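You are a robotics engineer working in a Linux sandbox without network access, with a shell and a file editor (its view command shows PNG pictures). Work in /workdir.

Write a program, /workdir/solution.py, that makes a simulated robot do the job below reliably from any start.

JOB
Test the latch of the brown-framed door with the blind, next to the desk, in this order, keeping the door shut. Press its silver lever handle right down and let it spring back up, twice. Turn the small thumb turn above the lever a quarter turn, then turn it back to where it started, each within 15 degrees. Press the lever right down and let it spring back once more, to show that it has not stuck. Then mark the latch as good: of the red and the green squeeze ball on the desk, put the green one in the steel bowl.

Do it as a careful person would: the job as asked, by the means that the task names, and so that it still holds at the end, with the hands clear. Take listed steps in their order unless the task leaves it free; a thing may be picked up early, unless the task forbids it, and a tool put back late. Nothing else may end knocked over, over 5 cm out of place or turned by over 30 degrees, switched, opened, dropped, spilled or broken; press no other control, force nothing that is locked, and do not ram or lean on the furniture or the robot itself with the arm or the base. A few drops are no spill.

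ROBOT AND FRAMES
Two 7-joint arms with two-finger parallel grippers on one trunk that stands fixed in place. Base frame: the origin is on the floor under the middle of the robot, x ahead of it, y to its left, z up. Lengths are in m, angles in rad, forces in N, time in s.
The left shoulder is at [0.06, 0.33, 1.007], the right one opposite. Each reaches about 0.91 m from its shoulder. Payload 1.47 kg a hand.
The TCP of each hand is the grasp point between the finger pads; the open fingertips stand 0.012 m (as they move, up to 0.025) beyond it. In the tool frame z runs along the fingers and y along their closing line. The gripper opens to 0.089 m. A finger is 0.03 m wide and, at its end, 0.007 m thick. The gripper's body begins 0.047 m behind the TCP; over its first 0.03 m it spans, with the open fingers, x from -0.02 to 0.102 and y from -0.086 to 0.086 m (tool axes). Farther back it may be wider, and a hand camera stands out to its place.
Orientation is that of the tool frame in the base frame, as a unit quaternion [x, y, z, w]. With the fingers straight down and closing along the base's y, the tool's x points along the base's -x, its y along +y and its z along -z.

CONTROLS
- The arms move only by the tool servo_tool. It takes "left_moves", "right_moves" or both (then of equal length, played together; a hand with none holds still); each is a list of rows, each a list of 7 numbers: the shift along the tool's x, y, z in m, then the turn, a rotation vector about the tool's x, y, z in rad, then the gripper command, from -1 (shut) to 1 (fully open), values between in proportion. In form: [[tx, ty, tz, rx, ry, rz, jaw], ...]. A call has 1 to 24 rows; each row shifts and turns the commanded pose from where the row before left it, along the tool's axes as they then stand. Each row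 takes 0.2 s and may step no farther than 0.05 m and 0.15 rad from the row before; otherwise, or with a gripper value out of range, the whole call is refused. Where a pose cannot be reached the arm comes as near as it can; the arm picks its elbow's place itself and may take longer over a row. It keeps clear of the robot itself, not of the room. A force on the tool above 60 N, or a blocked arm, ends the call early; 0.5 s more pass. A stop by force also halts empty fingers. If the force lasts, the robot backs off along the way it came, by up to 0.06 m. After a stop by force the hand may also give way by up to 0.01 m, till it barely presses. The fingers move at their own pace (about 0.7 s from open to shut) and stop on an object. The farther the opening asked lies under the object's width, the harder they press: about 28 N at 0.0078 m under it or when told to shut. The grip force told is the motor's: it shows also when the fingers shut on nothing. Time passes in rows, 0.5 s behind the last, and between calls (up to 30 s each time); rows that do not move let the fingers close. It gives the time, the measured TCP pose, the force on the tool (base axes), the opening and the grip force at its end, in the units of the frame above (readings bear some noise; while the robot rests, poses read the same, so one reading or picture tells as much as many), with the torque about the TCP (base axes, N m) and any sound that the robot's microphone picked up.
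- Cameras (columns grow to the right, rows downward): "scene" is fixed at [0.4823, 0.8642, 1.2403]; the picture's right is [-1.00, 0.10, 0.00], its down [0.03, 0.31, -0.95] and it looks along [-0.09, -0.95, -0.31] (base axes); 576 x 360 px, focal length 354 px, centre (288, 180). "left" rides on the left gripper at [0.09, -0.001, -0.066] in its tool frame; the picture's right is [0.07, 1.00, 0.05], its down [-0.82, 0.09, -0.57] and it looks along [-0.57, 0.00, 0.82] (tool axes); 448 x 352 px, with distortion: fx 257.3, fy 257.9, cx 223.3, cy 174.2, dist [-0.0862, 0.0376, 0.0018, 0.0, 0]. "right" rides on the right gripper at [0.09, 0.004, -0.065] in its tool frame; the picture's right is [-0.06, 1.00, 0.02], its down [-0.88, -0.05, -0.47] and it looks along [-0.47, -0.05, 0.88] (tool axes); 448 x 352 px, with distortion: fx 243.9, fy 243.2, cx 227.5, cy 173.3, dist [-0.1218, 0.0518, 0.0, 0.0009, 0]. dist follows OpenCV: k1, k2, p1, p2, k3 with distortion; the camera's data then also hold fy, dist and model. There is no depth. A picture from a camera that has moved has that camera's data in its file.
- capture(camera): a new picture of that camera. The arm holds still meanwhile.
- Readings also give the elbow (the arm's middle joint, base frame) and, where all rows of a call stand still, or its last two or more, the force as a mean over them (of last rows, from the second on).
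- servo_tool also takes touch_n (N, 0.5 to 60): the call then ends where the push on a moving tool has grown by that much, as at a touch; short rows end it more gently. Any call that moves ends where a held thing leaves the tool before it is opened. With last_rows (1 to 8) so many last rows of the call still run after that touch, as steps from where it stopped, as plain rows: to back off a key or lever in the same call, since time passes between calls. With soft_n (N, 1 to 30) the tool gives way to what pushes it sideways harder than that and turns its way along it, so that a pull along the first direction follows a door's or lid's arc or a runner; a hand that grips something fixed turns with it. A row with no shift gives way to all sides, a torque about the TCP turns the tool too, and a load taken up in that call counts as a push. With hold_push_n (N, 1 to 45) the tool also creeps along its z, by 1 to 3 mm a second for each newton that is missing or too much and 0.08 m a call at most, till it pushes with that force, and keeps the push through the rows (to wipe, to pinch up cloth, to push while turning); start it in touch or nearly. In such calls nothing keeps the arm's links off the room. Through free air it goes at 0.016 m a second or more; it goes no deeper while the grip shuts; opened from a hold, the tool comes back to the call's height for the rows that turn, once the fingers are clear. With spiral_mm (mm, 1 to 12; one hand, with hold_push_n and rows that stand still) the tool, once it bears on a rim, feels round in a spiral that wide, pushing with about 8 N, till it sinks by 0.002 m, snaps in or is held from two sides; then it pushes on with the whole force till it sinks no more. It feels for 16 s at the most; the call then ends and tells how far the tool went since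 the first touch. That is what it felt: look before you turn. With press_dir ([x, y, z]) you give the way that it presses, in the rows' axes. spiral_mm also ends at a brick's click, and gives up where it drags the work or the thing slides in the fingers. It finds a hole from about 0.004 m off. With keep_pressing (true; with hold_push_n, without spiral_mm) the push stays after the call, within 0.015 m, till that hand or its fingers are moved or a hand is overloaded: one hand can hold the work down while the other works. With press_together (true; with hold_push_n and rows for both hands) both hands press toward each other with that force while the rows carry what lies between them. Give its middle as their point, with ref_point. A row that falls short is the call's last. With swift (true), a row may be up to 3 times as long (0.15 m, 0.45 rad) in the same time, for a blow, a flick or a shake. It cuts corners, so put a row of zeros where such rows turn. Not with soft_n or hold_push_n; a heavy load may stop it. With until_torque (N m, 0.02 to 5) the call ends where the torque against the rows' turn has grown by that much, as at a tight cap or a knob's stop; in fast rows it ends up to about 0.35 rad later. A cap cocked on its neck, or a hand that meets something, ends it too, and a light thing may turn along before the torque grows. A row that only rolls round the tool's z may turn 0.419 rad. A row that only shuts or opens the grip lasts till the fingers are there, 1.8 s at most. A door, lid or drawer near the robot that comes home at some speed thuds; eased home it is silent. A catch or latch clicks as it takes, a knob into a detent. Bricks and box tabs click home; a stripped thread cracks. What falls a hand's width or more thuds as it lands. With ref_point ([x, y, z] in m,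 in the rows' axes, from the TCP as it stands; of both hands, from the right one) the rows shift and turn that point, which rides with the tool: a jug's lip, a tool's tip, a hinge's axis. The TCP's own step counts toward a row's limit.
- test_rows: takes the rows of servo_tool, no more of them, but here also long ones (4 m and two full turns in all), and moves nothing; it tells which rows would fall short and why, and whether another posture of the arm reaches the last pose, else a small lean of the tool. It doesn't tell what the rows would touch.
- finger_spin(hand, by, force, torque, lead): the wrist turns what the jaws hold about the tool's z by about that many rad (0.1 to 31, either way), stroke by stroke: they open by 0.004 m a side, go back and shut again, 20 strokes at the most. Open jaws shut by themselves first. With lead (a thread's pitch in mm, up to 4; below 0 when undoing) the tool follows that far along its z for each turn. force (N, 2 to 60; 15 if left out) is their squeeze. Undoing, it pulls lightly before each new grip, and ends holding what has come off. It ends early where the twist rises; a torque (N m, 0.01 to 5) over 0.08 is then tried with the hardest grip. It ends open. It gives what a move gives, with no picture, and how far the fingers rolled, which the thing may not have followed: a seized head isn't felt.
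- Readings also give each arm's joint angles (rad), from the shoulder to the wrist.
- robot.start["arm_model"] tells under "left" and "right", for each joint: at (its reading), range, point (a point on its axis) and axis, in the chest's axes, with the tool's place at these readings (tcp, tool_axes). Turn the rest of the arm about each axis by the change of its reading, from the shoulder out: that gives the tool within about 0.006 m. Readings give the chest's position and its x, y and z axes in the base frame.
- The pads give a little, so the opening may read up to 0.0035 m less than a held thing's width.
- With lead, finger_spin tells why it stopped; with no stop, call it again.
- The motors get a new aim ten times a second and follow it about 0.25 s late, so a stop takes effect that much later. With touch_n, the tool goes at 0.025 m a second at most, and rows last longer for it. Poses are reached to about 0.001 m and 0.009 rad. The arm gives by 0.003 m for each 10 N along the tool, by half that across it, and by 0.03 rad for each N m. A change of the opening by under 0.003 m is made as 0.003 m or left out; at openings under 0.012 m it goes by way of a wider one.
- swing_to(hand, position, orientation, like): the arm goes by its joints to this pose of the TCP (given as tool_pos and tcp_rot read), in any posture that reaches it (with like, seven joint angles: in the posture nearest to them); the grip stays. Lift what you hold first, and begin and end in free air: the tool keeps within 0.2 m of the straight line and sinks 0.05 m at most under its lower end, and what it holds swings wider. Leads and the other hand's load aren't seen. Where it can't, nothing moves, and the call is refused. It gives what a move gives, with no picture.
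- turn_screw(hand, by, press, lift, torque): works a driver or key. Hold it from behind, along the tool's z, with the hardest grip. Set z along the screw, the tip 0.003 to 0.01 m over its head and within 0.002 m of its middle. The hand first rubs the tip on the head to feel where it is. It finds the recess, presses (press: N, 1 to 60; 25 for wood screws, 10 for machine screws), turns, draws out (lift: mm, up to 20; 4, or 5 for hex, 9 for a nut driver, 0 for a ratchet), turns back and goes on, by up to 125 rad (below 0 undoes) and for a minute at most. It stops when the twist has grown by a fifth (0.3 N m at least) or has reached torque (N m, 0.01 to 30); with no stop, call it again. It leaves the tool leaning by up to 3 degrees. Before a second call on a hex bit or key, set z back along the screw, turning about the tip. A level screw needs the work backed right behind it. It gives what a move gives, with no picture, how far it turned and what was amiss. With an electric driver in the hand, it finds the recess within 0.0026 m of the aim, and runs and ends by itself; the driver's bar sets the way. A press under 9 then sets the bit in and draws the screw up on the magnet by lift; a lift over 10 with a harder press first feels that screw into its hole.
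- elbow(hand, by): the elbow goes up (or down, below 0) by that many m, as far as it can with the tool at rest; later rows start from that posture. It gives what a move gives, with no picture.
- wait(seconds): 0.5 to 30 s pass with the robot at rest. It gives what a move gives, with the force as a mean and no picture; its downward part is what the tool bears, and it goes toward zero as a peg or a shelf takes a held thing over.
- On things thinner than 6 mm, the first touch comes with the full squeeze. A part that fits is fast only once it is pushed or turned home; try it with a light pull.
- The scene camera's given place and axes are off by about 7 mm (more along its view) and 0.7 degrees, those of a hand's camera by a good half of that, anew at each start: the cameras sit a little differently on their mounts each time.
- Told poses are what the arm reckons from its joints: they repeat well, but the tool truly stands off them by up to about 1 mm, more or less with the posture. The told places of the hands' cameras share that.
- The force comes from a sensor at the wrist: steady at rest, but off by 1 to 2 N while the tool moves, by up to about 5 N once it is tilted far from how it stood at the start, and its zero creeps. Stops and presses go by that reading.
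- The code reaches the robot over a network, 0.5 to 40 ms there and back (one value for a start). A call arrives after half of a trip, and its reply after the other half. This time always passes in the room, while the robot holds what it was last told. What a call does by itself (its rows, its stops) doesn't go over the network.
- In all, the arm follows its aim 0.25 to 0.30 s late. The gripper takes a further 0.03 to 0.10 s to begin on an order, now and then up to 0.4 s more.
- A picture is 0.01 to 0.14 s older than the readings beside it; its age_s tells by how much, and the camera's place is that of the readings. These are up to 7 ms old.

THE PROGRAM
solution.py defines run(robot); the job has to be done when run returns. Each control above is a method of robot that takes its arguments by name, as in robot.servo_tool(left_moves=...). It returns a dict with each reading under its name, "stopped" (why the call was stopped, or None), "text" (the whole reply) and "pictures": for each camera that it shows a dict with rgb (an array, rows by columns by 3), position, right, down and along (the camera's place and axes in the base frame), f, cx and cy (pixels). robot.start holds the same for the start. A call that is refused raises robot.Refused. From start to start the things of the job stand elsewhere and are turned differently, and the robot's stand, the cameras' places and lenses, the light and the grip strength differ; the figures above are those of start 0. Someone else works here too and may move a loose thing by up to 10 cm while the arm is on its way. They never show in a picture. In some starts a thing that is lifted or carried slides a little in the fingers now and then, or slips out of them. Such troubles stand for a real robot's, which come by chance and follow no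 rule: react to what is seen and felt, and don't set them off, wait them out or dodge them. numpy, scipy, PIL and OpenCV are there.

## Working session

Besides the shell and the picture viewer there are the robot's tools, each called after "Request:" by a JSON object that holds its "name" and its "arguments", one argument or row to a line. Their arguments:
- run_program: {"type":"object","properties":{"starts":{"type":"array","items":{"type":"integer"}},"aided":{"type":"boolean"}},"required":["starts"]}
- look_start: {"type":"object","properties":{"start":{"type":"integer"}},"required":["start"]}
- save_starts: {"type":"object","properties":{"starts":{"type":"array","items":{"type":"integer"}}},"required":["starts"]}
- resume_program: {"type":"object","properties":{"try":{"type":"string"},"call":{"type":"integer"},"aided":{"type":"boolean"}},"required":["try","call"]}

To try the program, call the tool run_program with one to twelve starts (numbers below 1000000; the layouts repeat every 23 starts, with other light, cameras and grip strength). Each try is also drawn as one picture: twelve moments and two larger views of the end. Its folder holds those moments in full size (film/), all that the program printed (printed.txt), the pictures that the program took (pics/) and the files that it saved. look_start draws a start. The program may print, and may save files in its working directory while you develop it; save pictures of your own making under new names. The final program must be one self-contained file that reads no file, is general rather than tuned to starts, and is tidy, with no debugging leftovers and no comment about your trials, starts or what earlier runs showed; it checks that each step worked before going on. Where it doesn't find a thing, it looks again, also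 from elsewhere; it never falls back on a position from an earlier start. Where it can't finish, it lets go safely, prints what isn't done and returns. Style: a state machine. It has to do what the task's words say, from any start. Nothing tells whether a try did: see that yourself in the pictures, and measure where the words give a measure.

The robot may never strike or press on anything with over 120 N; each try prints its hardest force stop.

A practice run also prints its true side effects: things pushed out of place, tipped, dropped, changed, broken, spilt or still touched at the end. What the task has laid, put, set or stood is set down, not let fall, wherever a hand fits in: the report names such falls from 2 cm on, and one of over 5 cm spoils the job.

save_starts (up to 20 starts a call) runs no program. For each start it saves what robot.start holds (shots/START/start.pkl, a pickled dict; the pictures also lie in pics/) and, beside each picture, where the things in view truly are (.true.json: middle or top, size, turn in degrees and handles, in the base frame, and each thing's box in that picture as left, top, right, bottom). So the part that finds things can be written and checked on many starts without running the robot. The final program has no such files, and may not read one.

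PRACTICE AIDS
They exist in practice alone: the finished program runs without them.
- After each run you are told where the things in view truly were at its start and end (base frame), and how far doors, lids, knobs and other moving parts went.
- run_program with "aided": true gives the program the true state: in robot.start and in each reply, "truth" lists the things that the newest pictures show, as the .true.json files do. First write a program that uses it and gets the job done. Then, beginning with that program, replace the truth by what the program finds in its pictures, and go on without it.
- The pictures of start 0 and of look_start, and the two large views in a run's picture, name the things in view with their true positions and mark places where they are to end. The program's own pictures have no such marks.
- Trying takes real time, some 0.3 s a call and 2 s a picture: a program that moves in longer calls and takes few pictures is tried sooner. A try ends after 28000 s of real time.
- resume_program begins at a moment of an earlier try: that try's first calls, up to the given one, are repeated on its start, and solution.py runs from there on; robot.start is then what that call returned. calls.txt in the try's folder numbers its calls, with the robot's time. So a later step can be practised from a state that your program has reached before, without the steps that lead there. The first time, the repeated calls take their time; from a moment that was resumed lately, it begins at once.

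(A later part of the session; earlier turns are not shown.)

```bash
cd /workdir/dev && cat build.sh && wc -l parts/*.py && cat parts/00_head.py parts/10_arm.py
```

```text
#!/bin/bash
cd /workdir/dev
if [ "$1" = final ]; then cat parts/*.py | grep -v '#DEV' | sed 's/Refused as e:/Refused:/' > ../solution.py; else cat parts/*.py > ../solution.py; fi
python3 -m py_compile ../solution.py && wc -l ../solution.py; date
   68 parts/00_head.py
  284 parts/10_arm.py
   90 parts/20_view.py
  195 parts/30_latch.py
   68 parts/40_desk.py
   85 parts/50_body.py
   90 parts/60_ways.py
  553 parts/70_job.py
   17 parts/80_dev.py
 1450 total
"""Test the door latch (lever twice, thumb turn there and back, lever once), then put the green ball in the bowl."""

import copy
import enum
import functools
import itertools
from collections import namedtuple

import cv2
import numpy as np
from scipy import ndimage, optimize, signal
from scipy.spatial.transform import Rotation

HANDS = ("left", "right")
UP = np.array([0.0, 0.0, 1.0])
FULL_OPENING = 0.089
FINGER_TIP = 0.025         # how far nearly shut fingers reach beyond the TCP
FINGER_HALF_WIDTH = 0.015
FINGER_THICKNESS = 0.007


class Trouble(Exception):
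    """A step did not work."""


# ---------------------------------------------------------------- geometry

def unit(v):
    v = np.asarray(v, float)
    return v / np.linalg.norm(v, axis=-1, keepdims=True)


def turn(axis, angle):
    return Rotation.from_rotvec(unit(axis) * angle).as_matrix()


def rotvec(matrix):
    return Rotation.from_matrix(matrix).as_rotvec()


def heading(yaw):
    return np.array([np.cos(yaw), np.sin(yaw), 0.0])


def axes_from(z, x_hint):
    """Rotation matrix with the given z axis and its x axis as near to x_hint as can be."""
    z = unit(z)
    y = unit(np.cross(z, x_hint))
    return np.column_stack([np.cross(y, z), y, z])


def in_steps(poses, shift, angle):
    """The poses after the first, with enough between them that no step is longer than shift or angle."""
    for (p0, r0), (p1, r1) in zip(poses, poses[1:]):
        twist = rotvec(r0.T @ r1)
        count = int(max(np.linalg.norm(p1 - p0) / shift, np.linalg.norm(twist) / angle)) + 1
        for part in np.arange(1, count + 1) / count:
            yield p0 + part * (p1 - p0), r0 @ Rotation.from_rotvec(part * twist).as_matrix()


def level_distance(a, b):
    return np.linalg.norm((a - b)[..., :2], axis=-1)


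def other(hand):
    return HANDS[1 - HANDS.index(hand)]


# ---------------------------------------------------------------- arm model and planning

# Capsules round the right arm's links with all joints at zero: link, ends (from the shoulder), radius.
LINK_CAPSULES = [
    (0, (0, 0, -0.25), (0, 0, 0), 0.048),
    (1, (0, 0, 0), (0, 0.09, 0), 0.048),
    (2, (0, 0.095, 0), (0, 0.085, 0.115), 0.043),
    (2, (0, 0.08, 0.115), (0, 0, 0.115), 0.047),
    (2, (0, 0, 0.115), (0, 0, 0.2), 0.047),
    (3, (0, 0, 0.2), (0.0525, 0, 0.293), 0.046),
    (3, (0.0525, 0.005, 0.293), (0.0525, -0.08, 0.293), 0.046),
    (4, (0.0525, -0.085, 0.293), (-0.025, -0.075, 0.385), 0.041),
    (4, (-0.025, -0.07, 0.385), (-0.025, 0, 0.385), 0.044),
    (4, (-0.025, 0, 0.385), (-0.025, 0, 0.48), 0.042),
    (5, (-0.025, 0, 0.48), (-0.025, -0.05, 0.55), 0.039),
    (5, (-0.025, -0.05, 0.55), (-0.025, -0.05, 0.6355), 0.041),
    (6, (-0.025, 0, 0.6355), (-0.101, 0, 0.63), 0.042),
    (6, (-0.101, 0, 0.63), (-0.101, 0, 0.72), 0.042),
]
# Capsules round the hand, in the tool frame: body, camera, plug, knuckles and open fingers.
HAND_CAPSULES = [
    ((0, 0, -0.15), (0, 0, -0.085), 0.045),
    ((0.04, 0, -0.11), (0.092, 0, -0.07), 0.022),
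    ((-0.045, 0, -0.115), (-0.045, 0, -0.09), 0.02),
    ((0, 0.066, -0.065), (0, -0.066, -0.065), 0.021),
    ((0, 0.046, -0.035), (0, 0.046, 0), 0.016),
    ((0, -0.046, -0.035), (0, -0.046, 0), 0.016),
    ((0, 0, -0.02), (0, 0, 0.01), 0.016),
]
# The robot's mast and head, and the plate that carries the arms, in the base frame.
TRUNK_CAPSULES = [((-0.085, 0, 0.74), (-0.085, 0, 1.5), 0.035), ((-0.1, 0, 1.55), (-0.02, 0, 1.53), 0.075)]
TRUNK_PLATE = (np.array([0.01, 0.0, 0.37]), np.array([0.155, 0.46, 0.37]))


def beads(a, b, radius):
    """Centres of spheres that fill a capsule."""
    count = int(np.ceil(np.linalg.norm(np.subtract(b, a)) / radius)) + 1
    return np.linspace(a, b, max(count, 2))


def box_distance(points, centre, half):
    d = np.abs(points - centre) - half
    return np.linalg.norm(np.maximum(d, 0), axis=-1) + np.minimum(d.max(-1), 0)


def sphere_distance(points, centres, radii):
    """Distance of each point from the nearest of the spheres."""
    squared = (points ** 2).sum(-1)[..., None] + (centres ** 2).sum(-1) - 2 * points @ centres.T
    return (np.sqrt(np.maximum(squared, 0)) - radii).min(-1)


class Arm:
    """Kinematics and a sphere model of one arm. Joint angles come as arrays of shape (n, 7)."""

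    def __init__(self, hand, start):
        model = start["arm_model"][hand]
        chest = np.array(start["chest position"])
        self.hand = hand
        self.low, self.high = np.array(model["range"]).T
        self.axes, self.points = unit(model["axis"]), np.array(model["point"]) + chest
        rot, shift = (a[0] for a in self.frames(-np.array([model["at"]])))
        self.axes = np.einsum("kij,kj->ki", rot[:7], self.axes)
        self.points = np.einsum("kij,kj->ki", rot[:7], self.points) + shift[:7]
        self.tcp = rot[7] @ (np.array(model["tcp"]) + chest) + shift[7]
        self.tool_axes = Rotation.from_matrix(rot[7] @ np.array(model["tool_axes"]).T).as_matrix()

        mirror = np.array([1, -1 if hand == "left" else 1, 1])
        spheres = [(link, self.points[0] + c * mirror, r) for link, a, b, r in LINK_CAPSULES for c in beads(a, b, r)]
        spheres += [(7, self.tcp + self.tool_axes @ c, r) for a, b, r in HAND_CAPSULES for c in beads(a, b, r)]
        self.link, self.centres, self.radii = (np.array(column) for column in zip(*spheres))

    def frames(self, q):
        rot, shift = np.tile(np.eye(3), (len(q), 8, 1, 1)), np.zeros((len(q), 8, 3))
        for j, (axis, point) in enumerate(zip(self.axes, self.points)):
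            k = np.cross(np.eye(3), axis)
            step = np.eye(3) + np.sin(q[:, j, None, None]) * k + (1 - np.cos(q[:, j, None, None])) * (k @ k)
            rot[:, j + 1] = rot[:, j] @ step
            shift[:, j + 1] = shift[:, j] + (rot[:, j] - rot[:, j + 1]) @ point
        return rot, shift

    def tool(self, q):
        rot, shift = self.frames(q)
        return rot[:, 7] @ self.tcp + shift[:, 7], rot[:, 7] @ self.tool_axes

    def spheres(self, q):
        rot, shift = self.frames(q)
        return np.einsum("nsij,sj->nsi", rot[:, self.link], self.centres) + shift[:, self.link]

    def jacobian(self, q):
        """Tool position, tool axes and the Jacobian, in which a radian counts as 0.25 m."""
        rot, shift = self.frames(q)
        tcp = rot[:, 7] @ self.tcp + shift[:, 7]
        axes = np.einsum("nkij,kj->nki", rot[:, :7], self.axes)
        points = np.einsum("nkij,kj->nki", rot[:, :7], self.points) + shift[:, :7]
        columns = np.concatenate([np.cross(axes, tcp[:, None] - points), 0.25 * axes], axis=2)
        return tcp, rot[:, 7] @ self.tool_axes, columns.transpose(0, 2, 1)

    def solve(self, position, axes, seeds, steps=40):
        """Joint angles near each seed that give the pose, and which of them do reach it."""
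        q = np.array(seeds, float)
        for _ in range(steps):
            tcp, rot, jac = self.jacobian(q)
            error = np.hstack([position - tcp, 0.25 * rotvec(axes @ rot.transpose(0, 2, 1))])
            reached = np.linalg.norm(error, axis=1) < 1e-3
            if reached.all():
                break
            gram = jac @ jac.transpose(0, 2, 1) + 2e-4 * np.eye(6)
            step = np.einsum("nij,ni->nj", jac, np.linalg.solve(gram, error[..., None])[..., 0])
            step /= np.maximum(1, np.abs(step).max(1, keepdims=True) / 0.5)
            q = np.clip(q + step, self.low + 0.03, self.high - 0.03)
        return q, reached

    def may_reach(self, pose):
        """A quick test that the wrist is not too far from the shoulder."""
        x, y, z = pose[1].T @ (pose[0] - self.points[0])
        wrist = self.tool_axes.T @ (self.tcp - self.points[5])
        length = np.linalg.norm(np.diff(self.points[[0, 3, 5]], axis=0), axis=1).sum()
        return np.hypot(np.hypot(x, y) - np.hypot(*wrist[:2]), z - wrist[2]) < length

    def random(self, rng, count):
        return rng.uniform(self.low + 0.15, self.high - 0.15, (count, 7))

    def ease(self, q):
        """From 0 to 1: low at a joint's end, near a singular posture, or where the elbow would rather be elsewhere."""
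        to_limit = np.minimum(q - self.low, self.high - q).min(1)
        _, agility, directions = np.linalg.svd(self.jacobian(q)[2])
        to_middle = np.abs((directions[:, -1] * (q - (self.low + self.high) / 2)).sum(1))
        return np.min([to_limit / 0.4, agility[:, -1] / 0.07, np.clip(1.9 - 0.6 * to_middle, 0.4, 1)], axis=0)

    def self_clearance(self, centres):
        gaps = []
        for near, far in ((self.link <= 3, self.link >= 6), (self.link <= 1, self.link == 5)):
            gaps.append(self._least_gap(centres, near, far))
        gaps.append(self._least_gap(centres, (self.link == 4) | (self.link == 5), self.link == 7) + 0.015)
        return np.min(gaps, axis=0)

    def _least_gap(self, centres, first, second):
        distance = np.linalg.norm(centres[:, first, None] - centres[:, None, second], axis=-1)
        return (distance - self.radii[first, None] - self.radii[second]).min((1, 2))


# One way to do a step: how much less it is liked, and its tool poses, of which the first is in free air.
Way = namedtuple("Way", "penalty poses")
Plan = namedtuple("Plan", "merit postures poses")


class Planner:
    """Postures and joint paths for one arm that keep off the robot and off the given obstacles.

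    An obstacle is a function that gives the distance of points from it.
    """

    def __init__(self, arm, obstacles, rng):
        self.arm, self.obstacles, self.rng = arm, obstacles, rng
        trunk = [(c, r) for a, b, r in TRUNK_CAPSULES for c in beads(a, b, r)]
        self.trunk = [np.array(column) for column in zip(*trunk)]

    def gaps(self, q, at_work=False):
        """The free room round each moving sphere. A hand at work may come as near to things as it must."""
        centres = self.arm.spheres(q)
        room = np.min([obstacle(centres) for obstacle in self.obstacles], axis=0)
        if at_work:
            room[:, self.arm.link == 7] = np.inf
        trunk = np.minimum(sphere_distance(centres, *self.trunk), box_distance(centres, *TRUNK_PLATE))
        gaps = (np.minimum(room, trunk) - self.arm.radii)[:, self.arm.link > 0]
        return np.column_stack([gaps, self.arm.self_clearance(centres) + 0.01])

    def plans(self, ways, now):
        """Plans for any of the ways, best first: roomy, easy for the joints and near the present posture."""
        plans = []
        for way in sorted(ways, key=lambda way: way.penalty):
            if plans and plans[0].merit > 1.9 - way.penalty:
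                break
            seeds = np.vstack([now, now + self.rng.normal(0, 0.5, (40, 7)), self.arm.random(self.rng, 110)])
            found = self._follow(way, seeds, now)
            if found:
                seeds = np.repeat([plan.postures[0] for plan in found[:4]], 10, axis=0)
                found += self._follow(way, seeds + self.rng.normal(0, 0.25, seeds.shape), now)[:1]
            plans = sorted(plans + found, key=lambda plan: -plan.merit)
        return plans

    def gets_through(self, poses, now):
        """Whether the arm can go through the poses from the posture that it has, if only just."""
        return bool(self._follow(Way(0, poses), now[None], now, strictness=0.4))

    def _follow(self, way, seeds, now, strictness=1.0):
        """The best plans that begin near the seeds and get through all of the way's poses."""
        q, reached = self.arm.solve(*way.poses[0], seeds)
        tracks = q[reached][:, None]
        for pose in in_steps(way.poses, 0.08, 0.42):
            if not len(tracks):
                break
            q, reached = self.arm.solve(*pose, tracks[:, -1], 10)
            smooth = np.abs(q - tracks[:, -1]).max(1) < 0.9
            tracks = np.concatenate([tracks, q[:, None]], axis=1)[reached & smooth]
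        if not len(tracks):
            return []
        q = tracks.reshape(-1, 7)
        gap = np.minimum(self.gaps(tracks[:, 0]).min(1) + 0.01, self.gaps(q, True).reshape(len(tracks), -1).min(1))
        ease = self.arm.ease(q).reshape(len(tracks), -1).min(1)
        merit = np.minimum(gap / 0.055, 1) + ease - 0.06 * np.linalg.norm(tracks[:, 0] - now, axis=1) - way.penalty
        usable = [i for i in np.argsort(-merit) if min(gap[i] / 0.018, ease[i] / 0.15) > strictness]
        return [Plan(merit[i], tracks[i], way.poses) for i in usable[:6]]

    def aside(self, now):
        """Postures near the present one with room all round, best first."""
        spread = self.rng.uniform(0.1, 0.9, (3000, 1))
        q = np.clip(now + spread * self.rng.normal(size=(3000, 7)), self.arm.low + 0.3, self.arm.high - 0.3)
        gap = np.concatenate([self.gaps(part).min(1) for part in np.split(q, 20)])
        merit = np.minimum(gap / 0.06, 1) + 0.3 * self.arm.ease(q) - 0.12 * np.linalg.norm(q - now, axis=1)
        return q[np.argsort(-merit)[:4]]

    def path(self, start, goal):
        """Postures a short swing apart that lead to the goal through free space, or None."""
        if self.gaps(goal[None]).min() < 0.005:
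            return None
        for margin in (0.045, 0.03, 0.018):
            free_part = self._line_test(start, goal, margin)
            corners = self._connect(start, goal, free_part)
            if corners:
                corners = self._shorten(corners, free_part)
                return [station for a, b in zip(corners, corners[1:])
                        for station in np.linspace(a, b, int(np.abs(b - a).max() / 0.55) + 2)[1:]]
        return None

    def is_free(self, start, goal):
        return self._line_test(start, goal, 0.008)(start, goal)[1]

    def _line_test(self, start, goal, margin):
        """A function that tells how far a straight joint line keeps the margin, and whether to its end.

        A part that is closer than that to something at the start or the goal may not go closer still.
        """
        ends = np.array([start, goal])
        end_gaps = self.gaps(ends)

        def free_part(a, b):
            q = np.linspace(a, b, int(np.abs(b - a).max() / 0.04) + 2)
            from_ends = np.linalg.norm(q[:, None] - ends, axis=-1)[..., None]
            needed = np.minimum(margin, (end_gaps - 0.004 + 0.02 * from_ends).min(1))
            blocked = np.flatnonzero((self.gaps(q) < needed).any(1))
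            return (q[max(blocked[0] - 3, 0)], False) if len(blocked) else (b, True)

        return free_part

    def _connect(self, start, goal, free_part):
        """Two random trees that grow toward each other."""
        if free_part(start, goal)[1]:
            return [start, goal]
        trees = [[[start]], [[goal]]]

        def grow(tree, target, reach):
            branch = tree[int(np.argmin(np.linalg.norm([b[-1] - target for b in tree], axis=1)))]
            way = target - branch[-1]
            tip, arrived = free_part(branch[-1], branch[-1] + way * min(1, reach / (np.linalg.norm(way) + 1e-9)))
            if arrived or np.abs(tip - branch[-1]).max() > 0.03:
                tree.append(branch + [tip])
                return tree[-1], arrived
            return branch, False

        for attempt in range(400):
            side = attempt % 2
            target = start + self.rng.uniform() * (goal - start) + self.rng.normal(0, 0.4 + attempt / 300, 7)
            mine, _ = grow(trees[side], np.clip(target, self.arm.low + 0.15, self.arm.high - 0.15), 1.0)
            theirs, joined = grow(trees[1 - side], mine[-1], np.inf)
            if joined:
                corners = mine + theirs[-2::-1]
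                return corners[::-1] if side else corners
        return None

    def _shorten(self, corners, free_part):
        for _ in range(4):
            i = 0
            while i < len(corners) - 2:
                if free_part(corners[i], corners[i + 2])[1]:
                    del corners[i + 1]
                    continue
                nearer = 0.7 * corners[i + 1] + 0.15 * (corners[i] + corners[i + 2])
                if free_part(corners[i], nearer)[1] and free_part(nearer, corners[i + 2])[1]:
                    corners[i + 1] = nearer
                i += 1
        return corners
```

```bash
cd /workdir/dev && cat parts/50_body.py parts/60_ways.py parts/80_dev.py
```

```text
# ---------------------------------------------------------------- driving the robot

class Body:
    """The robot, its latest readings, and the pose and opening that each hand was last told."""

    def __init__(self, robot):
        self.robot = robot
        self.readings = dict(robot.start)
        self.arms = {hand: Arm(hand, robot.start) for hand in HANDS}
        self.aim = {hand: self.pose(hand) for hand in HANDS}
        self.jaw = dict.fromkeys(HANDS, 1.0)
        self.first_views = {name: View(picture) for name, picture in robot.start["pictures"].items()}
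        self.mounts = {}
        for hand, (position, axes) in self.aim.items():
            view = self.first_views[hand]
            self.mounts[hand] = axes.T @ (view.position - position), axes_from(axes.T @ view.axes[:, 2], [1, 0, 0])

    def read(self, hand, name):
        return np.array(self.readings[f"{hand}_{name}"], float)

    def pose(self, hand):
        return self.read(hand, "tool_pos"), Rotation.from_quat(self.read(hand, "tcp_rot")).as_matrix()

    def joints(self, hand):
        return self.read(hand, "joint angles")

    def look(self, camera):
        return View(self.robot.capture(camera=camera)["pictures"][camera])

    def looking_pose(self, hand, eye, target, roll):
        """The tool pose that puts the hand's camera at the eye, facing the target."""
        offset, camera_axes = self.mounts[hand]
        axes = axes_from(target - eye, UP) @ turn(UP, roll) @ camera_axes.T
        return eye - axes @ offset, axes

    def _servo(self, hand, steps, **stops):
        rows = [[*map(float, step), self.jaw[hand]] for step in steps]
        self.readings.update(self.robot.servo_tool(**{f"{hand}_moves": rows}, **stops))
        if self.readings["stopped"]:
            self.aim[hand] = self.pose(hand)
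        return self.readings["stopped"]

    def grip(self, hand, opening):
        """Drive the fingers to an opening and give the opening that they reach."""
        self.jaw[hand] = float(np.clip(2 * opening / FULL_OPENING - 1, -1, 1))
        self._servo(hand, np.zeros((4, 6)))
        return float(self.read(hand, "opening"))

    def push(self, hand, poses, speed=0.1, spin=0.6, **stops):
        """Lead the tool through the poses, whatever it meets. Gives why it stopped early, or None."""
        track = [self.aim[hand], *in_steps([self.aim[hand], *poses], 0.2 * speed, 0.2 * spin)]
        steps = [[*r0.T @ (p1 - p0), *rotvec(r0.T @ r1)] for (p0, r0), (p1, r1) in zip(track, track[1:])]
        for first in range(0, len(steps), 24):
            stopped = self._servo(hand, steps[first:first + 24], **stops)
            if stopped:
                return stopped
        self.aim[hand] = track[-1]
        return None

    def move(self, hand, poses, speed=0.1):
        """Lead the tool through free air, and check that it arrives."""
        stopped = self.push(hand, poses, speed)
        if stopped or np.linalg.norm(self.pose(hand)[0] - poses[-1][0]) > 0.008:
            raise Trouble(f"the {hand} hand did not get where it was sent ({stopped or 'it fell short'})")

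    def shift(self, hand, offset, speed=0.1):
        position, axes = self.aim[hand]
        self.move(hand, [(position + offset, axes)], speed)

    def swing(self, hand, posture):
        """Swing toward a posture; the robot may pick another for the same pose. If it refuses, use the servo."""
        now = self.joints(hand)
        poses = list(zip(*self.arms[hand].tool(np.linspace(now, posture, int(np.abs(posture - now).max() / 0.1) + 2))))
        position, axes = poses[-1]
        try:
            self.readings.update(self.robot.swing_to(hand=hand, position=position.tolist(), like=posture.tolist(),
                                                     orientation=Rotation.from_matrix(axes).as_quat().tolist()))
        except self.robot.Refused:
            self.move(hand, poses[1:])
        if self.readings["stopped"]:
            self.aim[hand] = self.pose(hand)
            raise Trouble(f"the {hand} arm was stopped on its way ({self.readings['stopped']})")
        self.aim[hand] = position, axes


# ---------------------------------------------------------------- ways to do the steps

QUARTER = np.pi / 2
BALL_DEPTH = 0.012  # the middle of a held ball lies this far beyond the TCP
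HOVER = 0.13        # a hand looks at what it is to take, or has left, from this far back


def latch_view_ways(latch):
    """Close looks with the camera over, beside and off the plates, so that its own error shows too."""
    ways = []
    for (side, side_cost), (back, back_cost), (yaw, yaw_cost) in itertools.product(
            ((1, 0), (-1, 0.6)), ((0.135, 0), (0.115, 0.2)), ((0, 0), (-0.35, 0.1), (0.35, 0.3))):
        axes = turn(UP, yaw) @ turn(latch.right, -0.1 * side) @ axes_from(latch.inward, side * UP)
        middle = latch.centre - 0.01 * UP - back * axes[:, 2]
        poses = [(middle, axes), (middle + 0.06 * latch.right, axes), (middle - 0.01 * UP, axes @ turn(UP, QUARTER)),
                 (middle - 0.04 * latch.right, axes @ turn(UP, 0.4))]
        ways.append(Way(side_cost + back_cost + yaw_cost, poses))
    return ways


def on_lever(latch, angle):
    """Where the TCP is when the shut fingers lie with their edge on the lever and it is down by the angle."""
    edge = 0.8 * latch.lever_length * latch.spoke(angle) + latch.lever_radius * latch.spoke(angle - QUARTER)
    return latch.lever_pivot + edge + FINGER_HALF_WIDTH * UP + FINGER_THICKNESS * latch.right - 0.006 * latch.inward


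def lever_ways(latch):
    """Wait over the lever, then go down with it. Fingers that come from the left or below press the door shut."""
    ways = []
    for (yaw, yaw_cost), (pitch, pitch_cost) in itertools.product(
            ((0, 0), (-0.22, 0.1), (-0.42, 0.25), (-0.6, 0.5), (0.2, 0.5)), ((0, 0), (0.15, 0.25), (-0.15, 0.35))):
        axes = turn(UP, yaw) @ turn(latch.right, pitch) @ axes_from(latch.inward, UP)
        top = on_lever(latch, 0)
        points = [top + 0.045 * UP - 0.025 * axes[:, 2], top + 0.018 * UP, on_lever(latch, 0.4), on_lever(latch, 0.85)]
        ways.append(Way(yaw_cost + pitch_cost, [(point, axes) for point in points]))
    return ways


def feeling_ways(latch):
    """Wait before the lever, touch its front with the shut fingertips, and go on as for a press."""
    ways = []
    for penalty, poses in lever_ways(latch):
        axes = poses[0][1]
        stand_off = latch.lever_radius + FINGER_THICKNESS * abs(axes[:, 1] @ latch.inward)
        tips = latch.lever_pivot + 0.6 * latch.lever_length * latch.right - stand_off * latch.inward
        touch = backed((tips, axes), FINGER_TIP)
        ways.append(Way(penalty, [backed(touch, 0.022), touch, *poses]))
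    return ways


def thumb_ways(latch, blade, angle):
    """Wait before the thumb turn, go in on its blade as it stands, and turn it clockwise by the angle."""
    ways = []
    for (side, side_cost), (back, back_cost) in itertools.product(((1, 0), (-1, 0.2)), ((0.1, 0), (0.082, 0.15))):
        axes = turn(latch.inward, blade) @ axes_from(latch.inward, side * UP)
        hold = latch.centre - (FINGER_TIP + 0.004) * latch.inward
        poses = [(latch.centre - back * latch.inward, axes), (hold, axes), (hold, axes @ turn(UP, angle))]
        ways.append(Way(side_cost + back_cost, poses))
    return ways


def over_desk(shoulder, point, tilt, roll):
    """The pose that holds a ball at the point from above, the fingers leaning away from the shoulder by tilt."""
    away = unit((point - shoulder) * [1, 1, 0])
    axes = axes_from(np.sin(tilt) * away - np.cos(tilt) * UP, -away) @ turn(UP, roll)
    return point - BALL_DEPTH * axes[:, 2], axes


def backed(pose, distance):
    return pose[0] - distance * pose[1][:, 2], pose[1]


def raised(pose, height):
    return pose[0] + height * UP, pose[1]


def bowl_distance(points, bowl):
    return np.linalg.norm(np.maximum([level_distance(points, bowl.centre) - bowl.size,
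                                      points[..., 2] - bowl.centre[2]], 0), axis=0)


def hand_gap(pose, distance, with_fingers):
    """The least gap between the open hand in a pose and things whose distance is given as a function."""
    spheres = [(c, r) for a, b, r in HAND_CAPSULES[:4] for c in beads(a, b, r)]
    if with_fingers:
        spheres += [((x, y, z), 0.008) for x in (-0.009, 0.009) for y in (-0.051, 0.051) for z in (-0.04, -0.02, 0.004)]
    centres, radii = (np.array(column) for column in zip(*spheres))
    return (distance(pose[0] + centres @ pose[1].T) - radii).min()


class _Log:  #DEV
    def __init__(s, r): s.r = r; s.start = r.start; s.Refused = r.Refused; s.log = [("start", {}, {k: v for k, v in r.start.items() if k != "pictures"})]  #DEV
    def note(s, what, *a): s.log.append(("note", {"what": what, "a": [tuple(x) if isinstance(x, tuple) else x for x in a]}, {}))  #DEV
    def __getattr__(s, n):  #DEV
        def f(**k):  #DEV
            try: o = getattr(s.r, n)(**k)  #DEV
            except s.Refused as e: s.log.append((n, k, {"refused": str(e)})); raise  #DEV
            s.log.append((n, k, {a: b for a, b in o.items() if a != "pictures"}))  #DEV
            if o.get("stopped") and "as much as was asked" not in o["stopped"]: print("   STOP", o["stopped"])  #DEV
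            return o  #DEV
        return f  #DEV
_run = run  #DEV
def run(robot):  #DEV
    import pickle  #DEV
    r = _Log(robot)  #DEV
    try: _run(r)  #DEV
    finally: pickle.dump(r.log, open("log.pkl", "wb"))  #DEV
```

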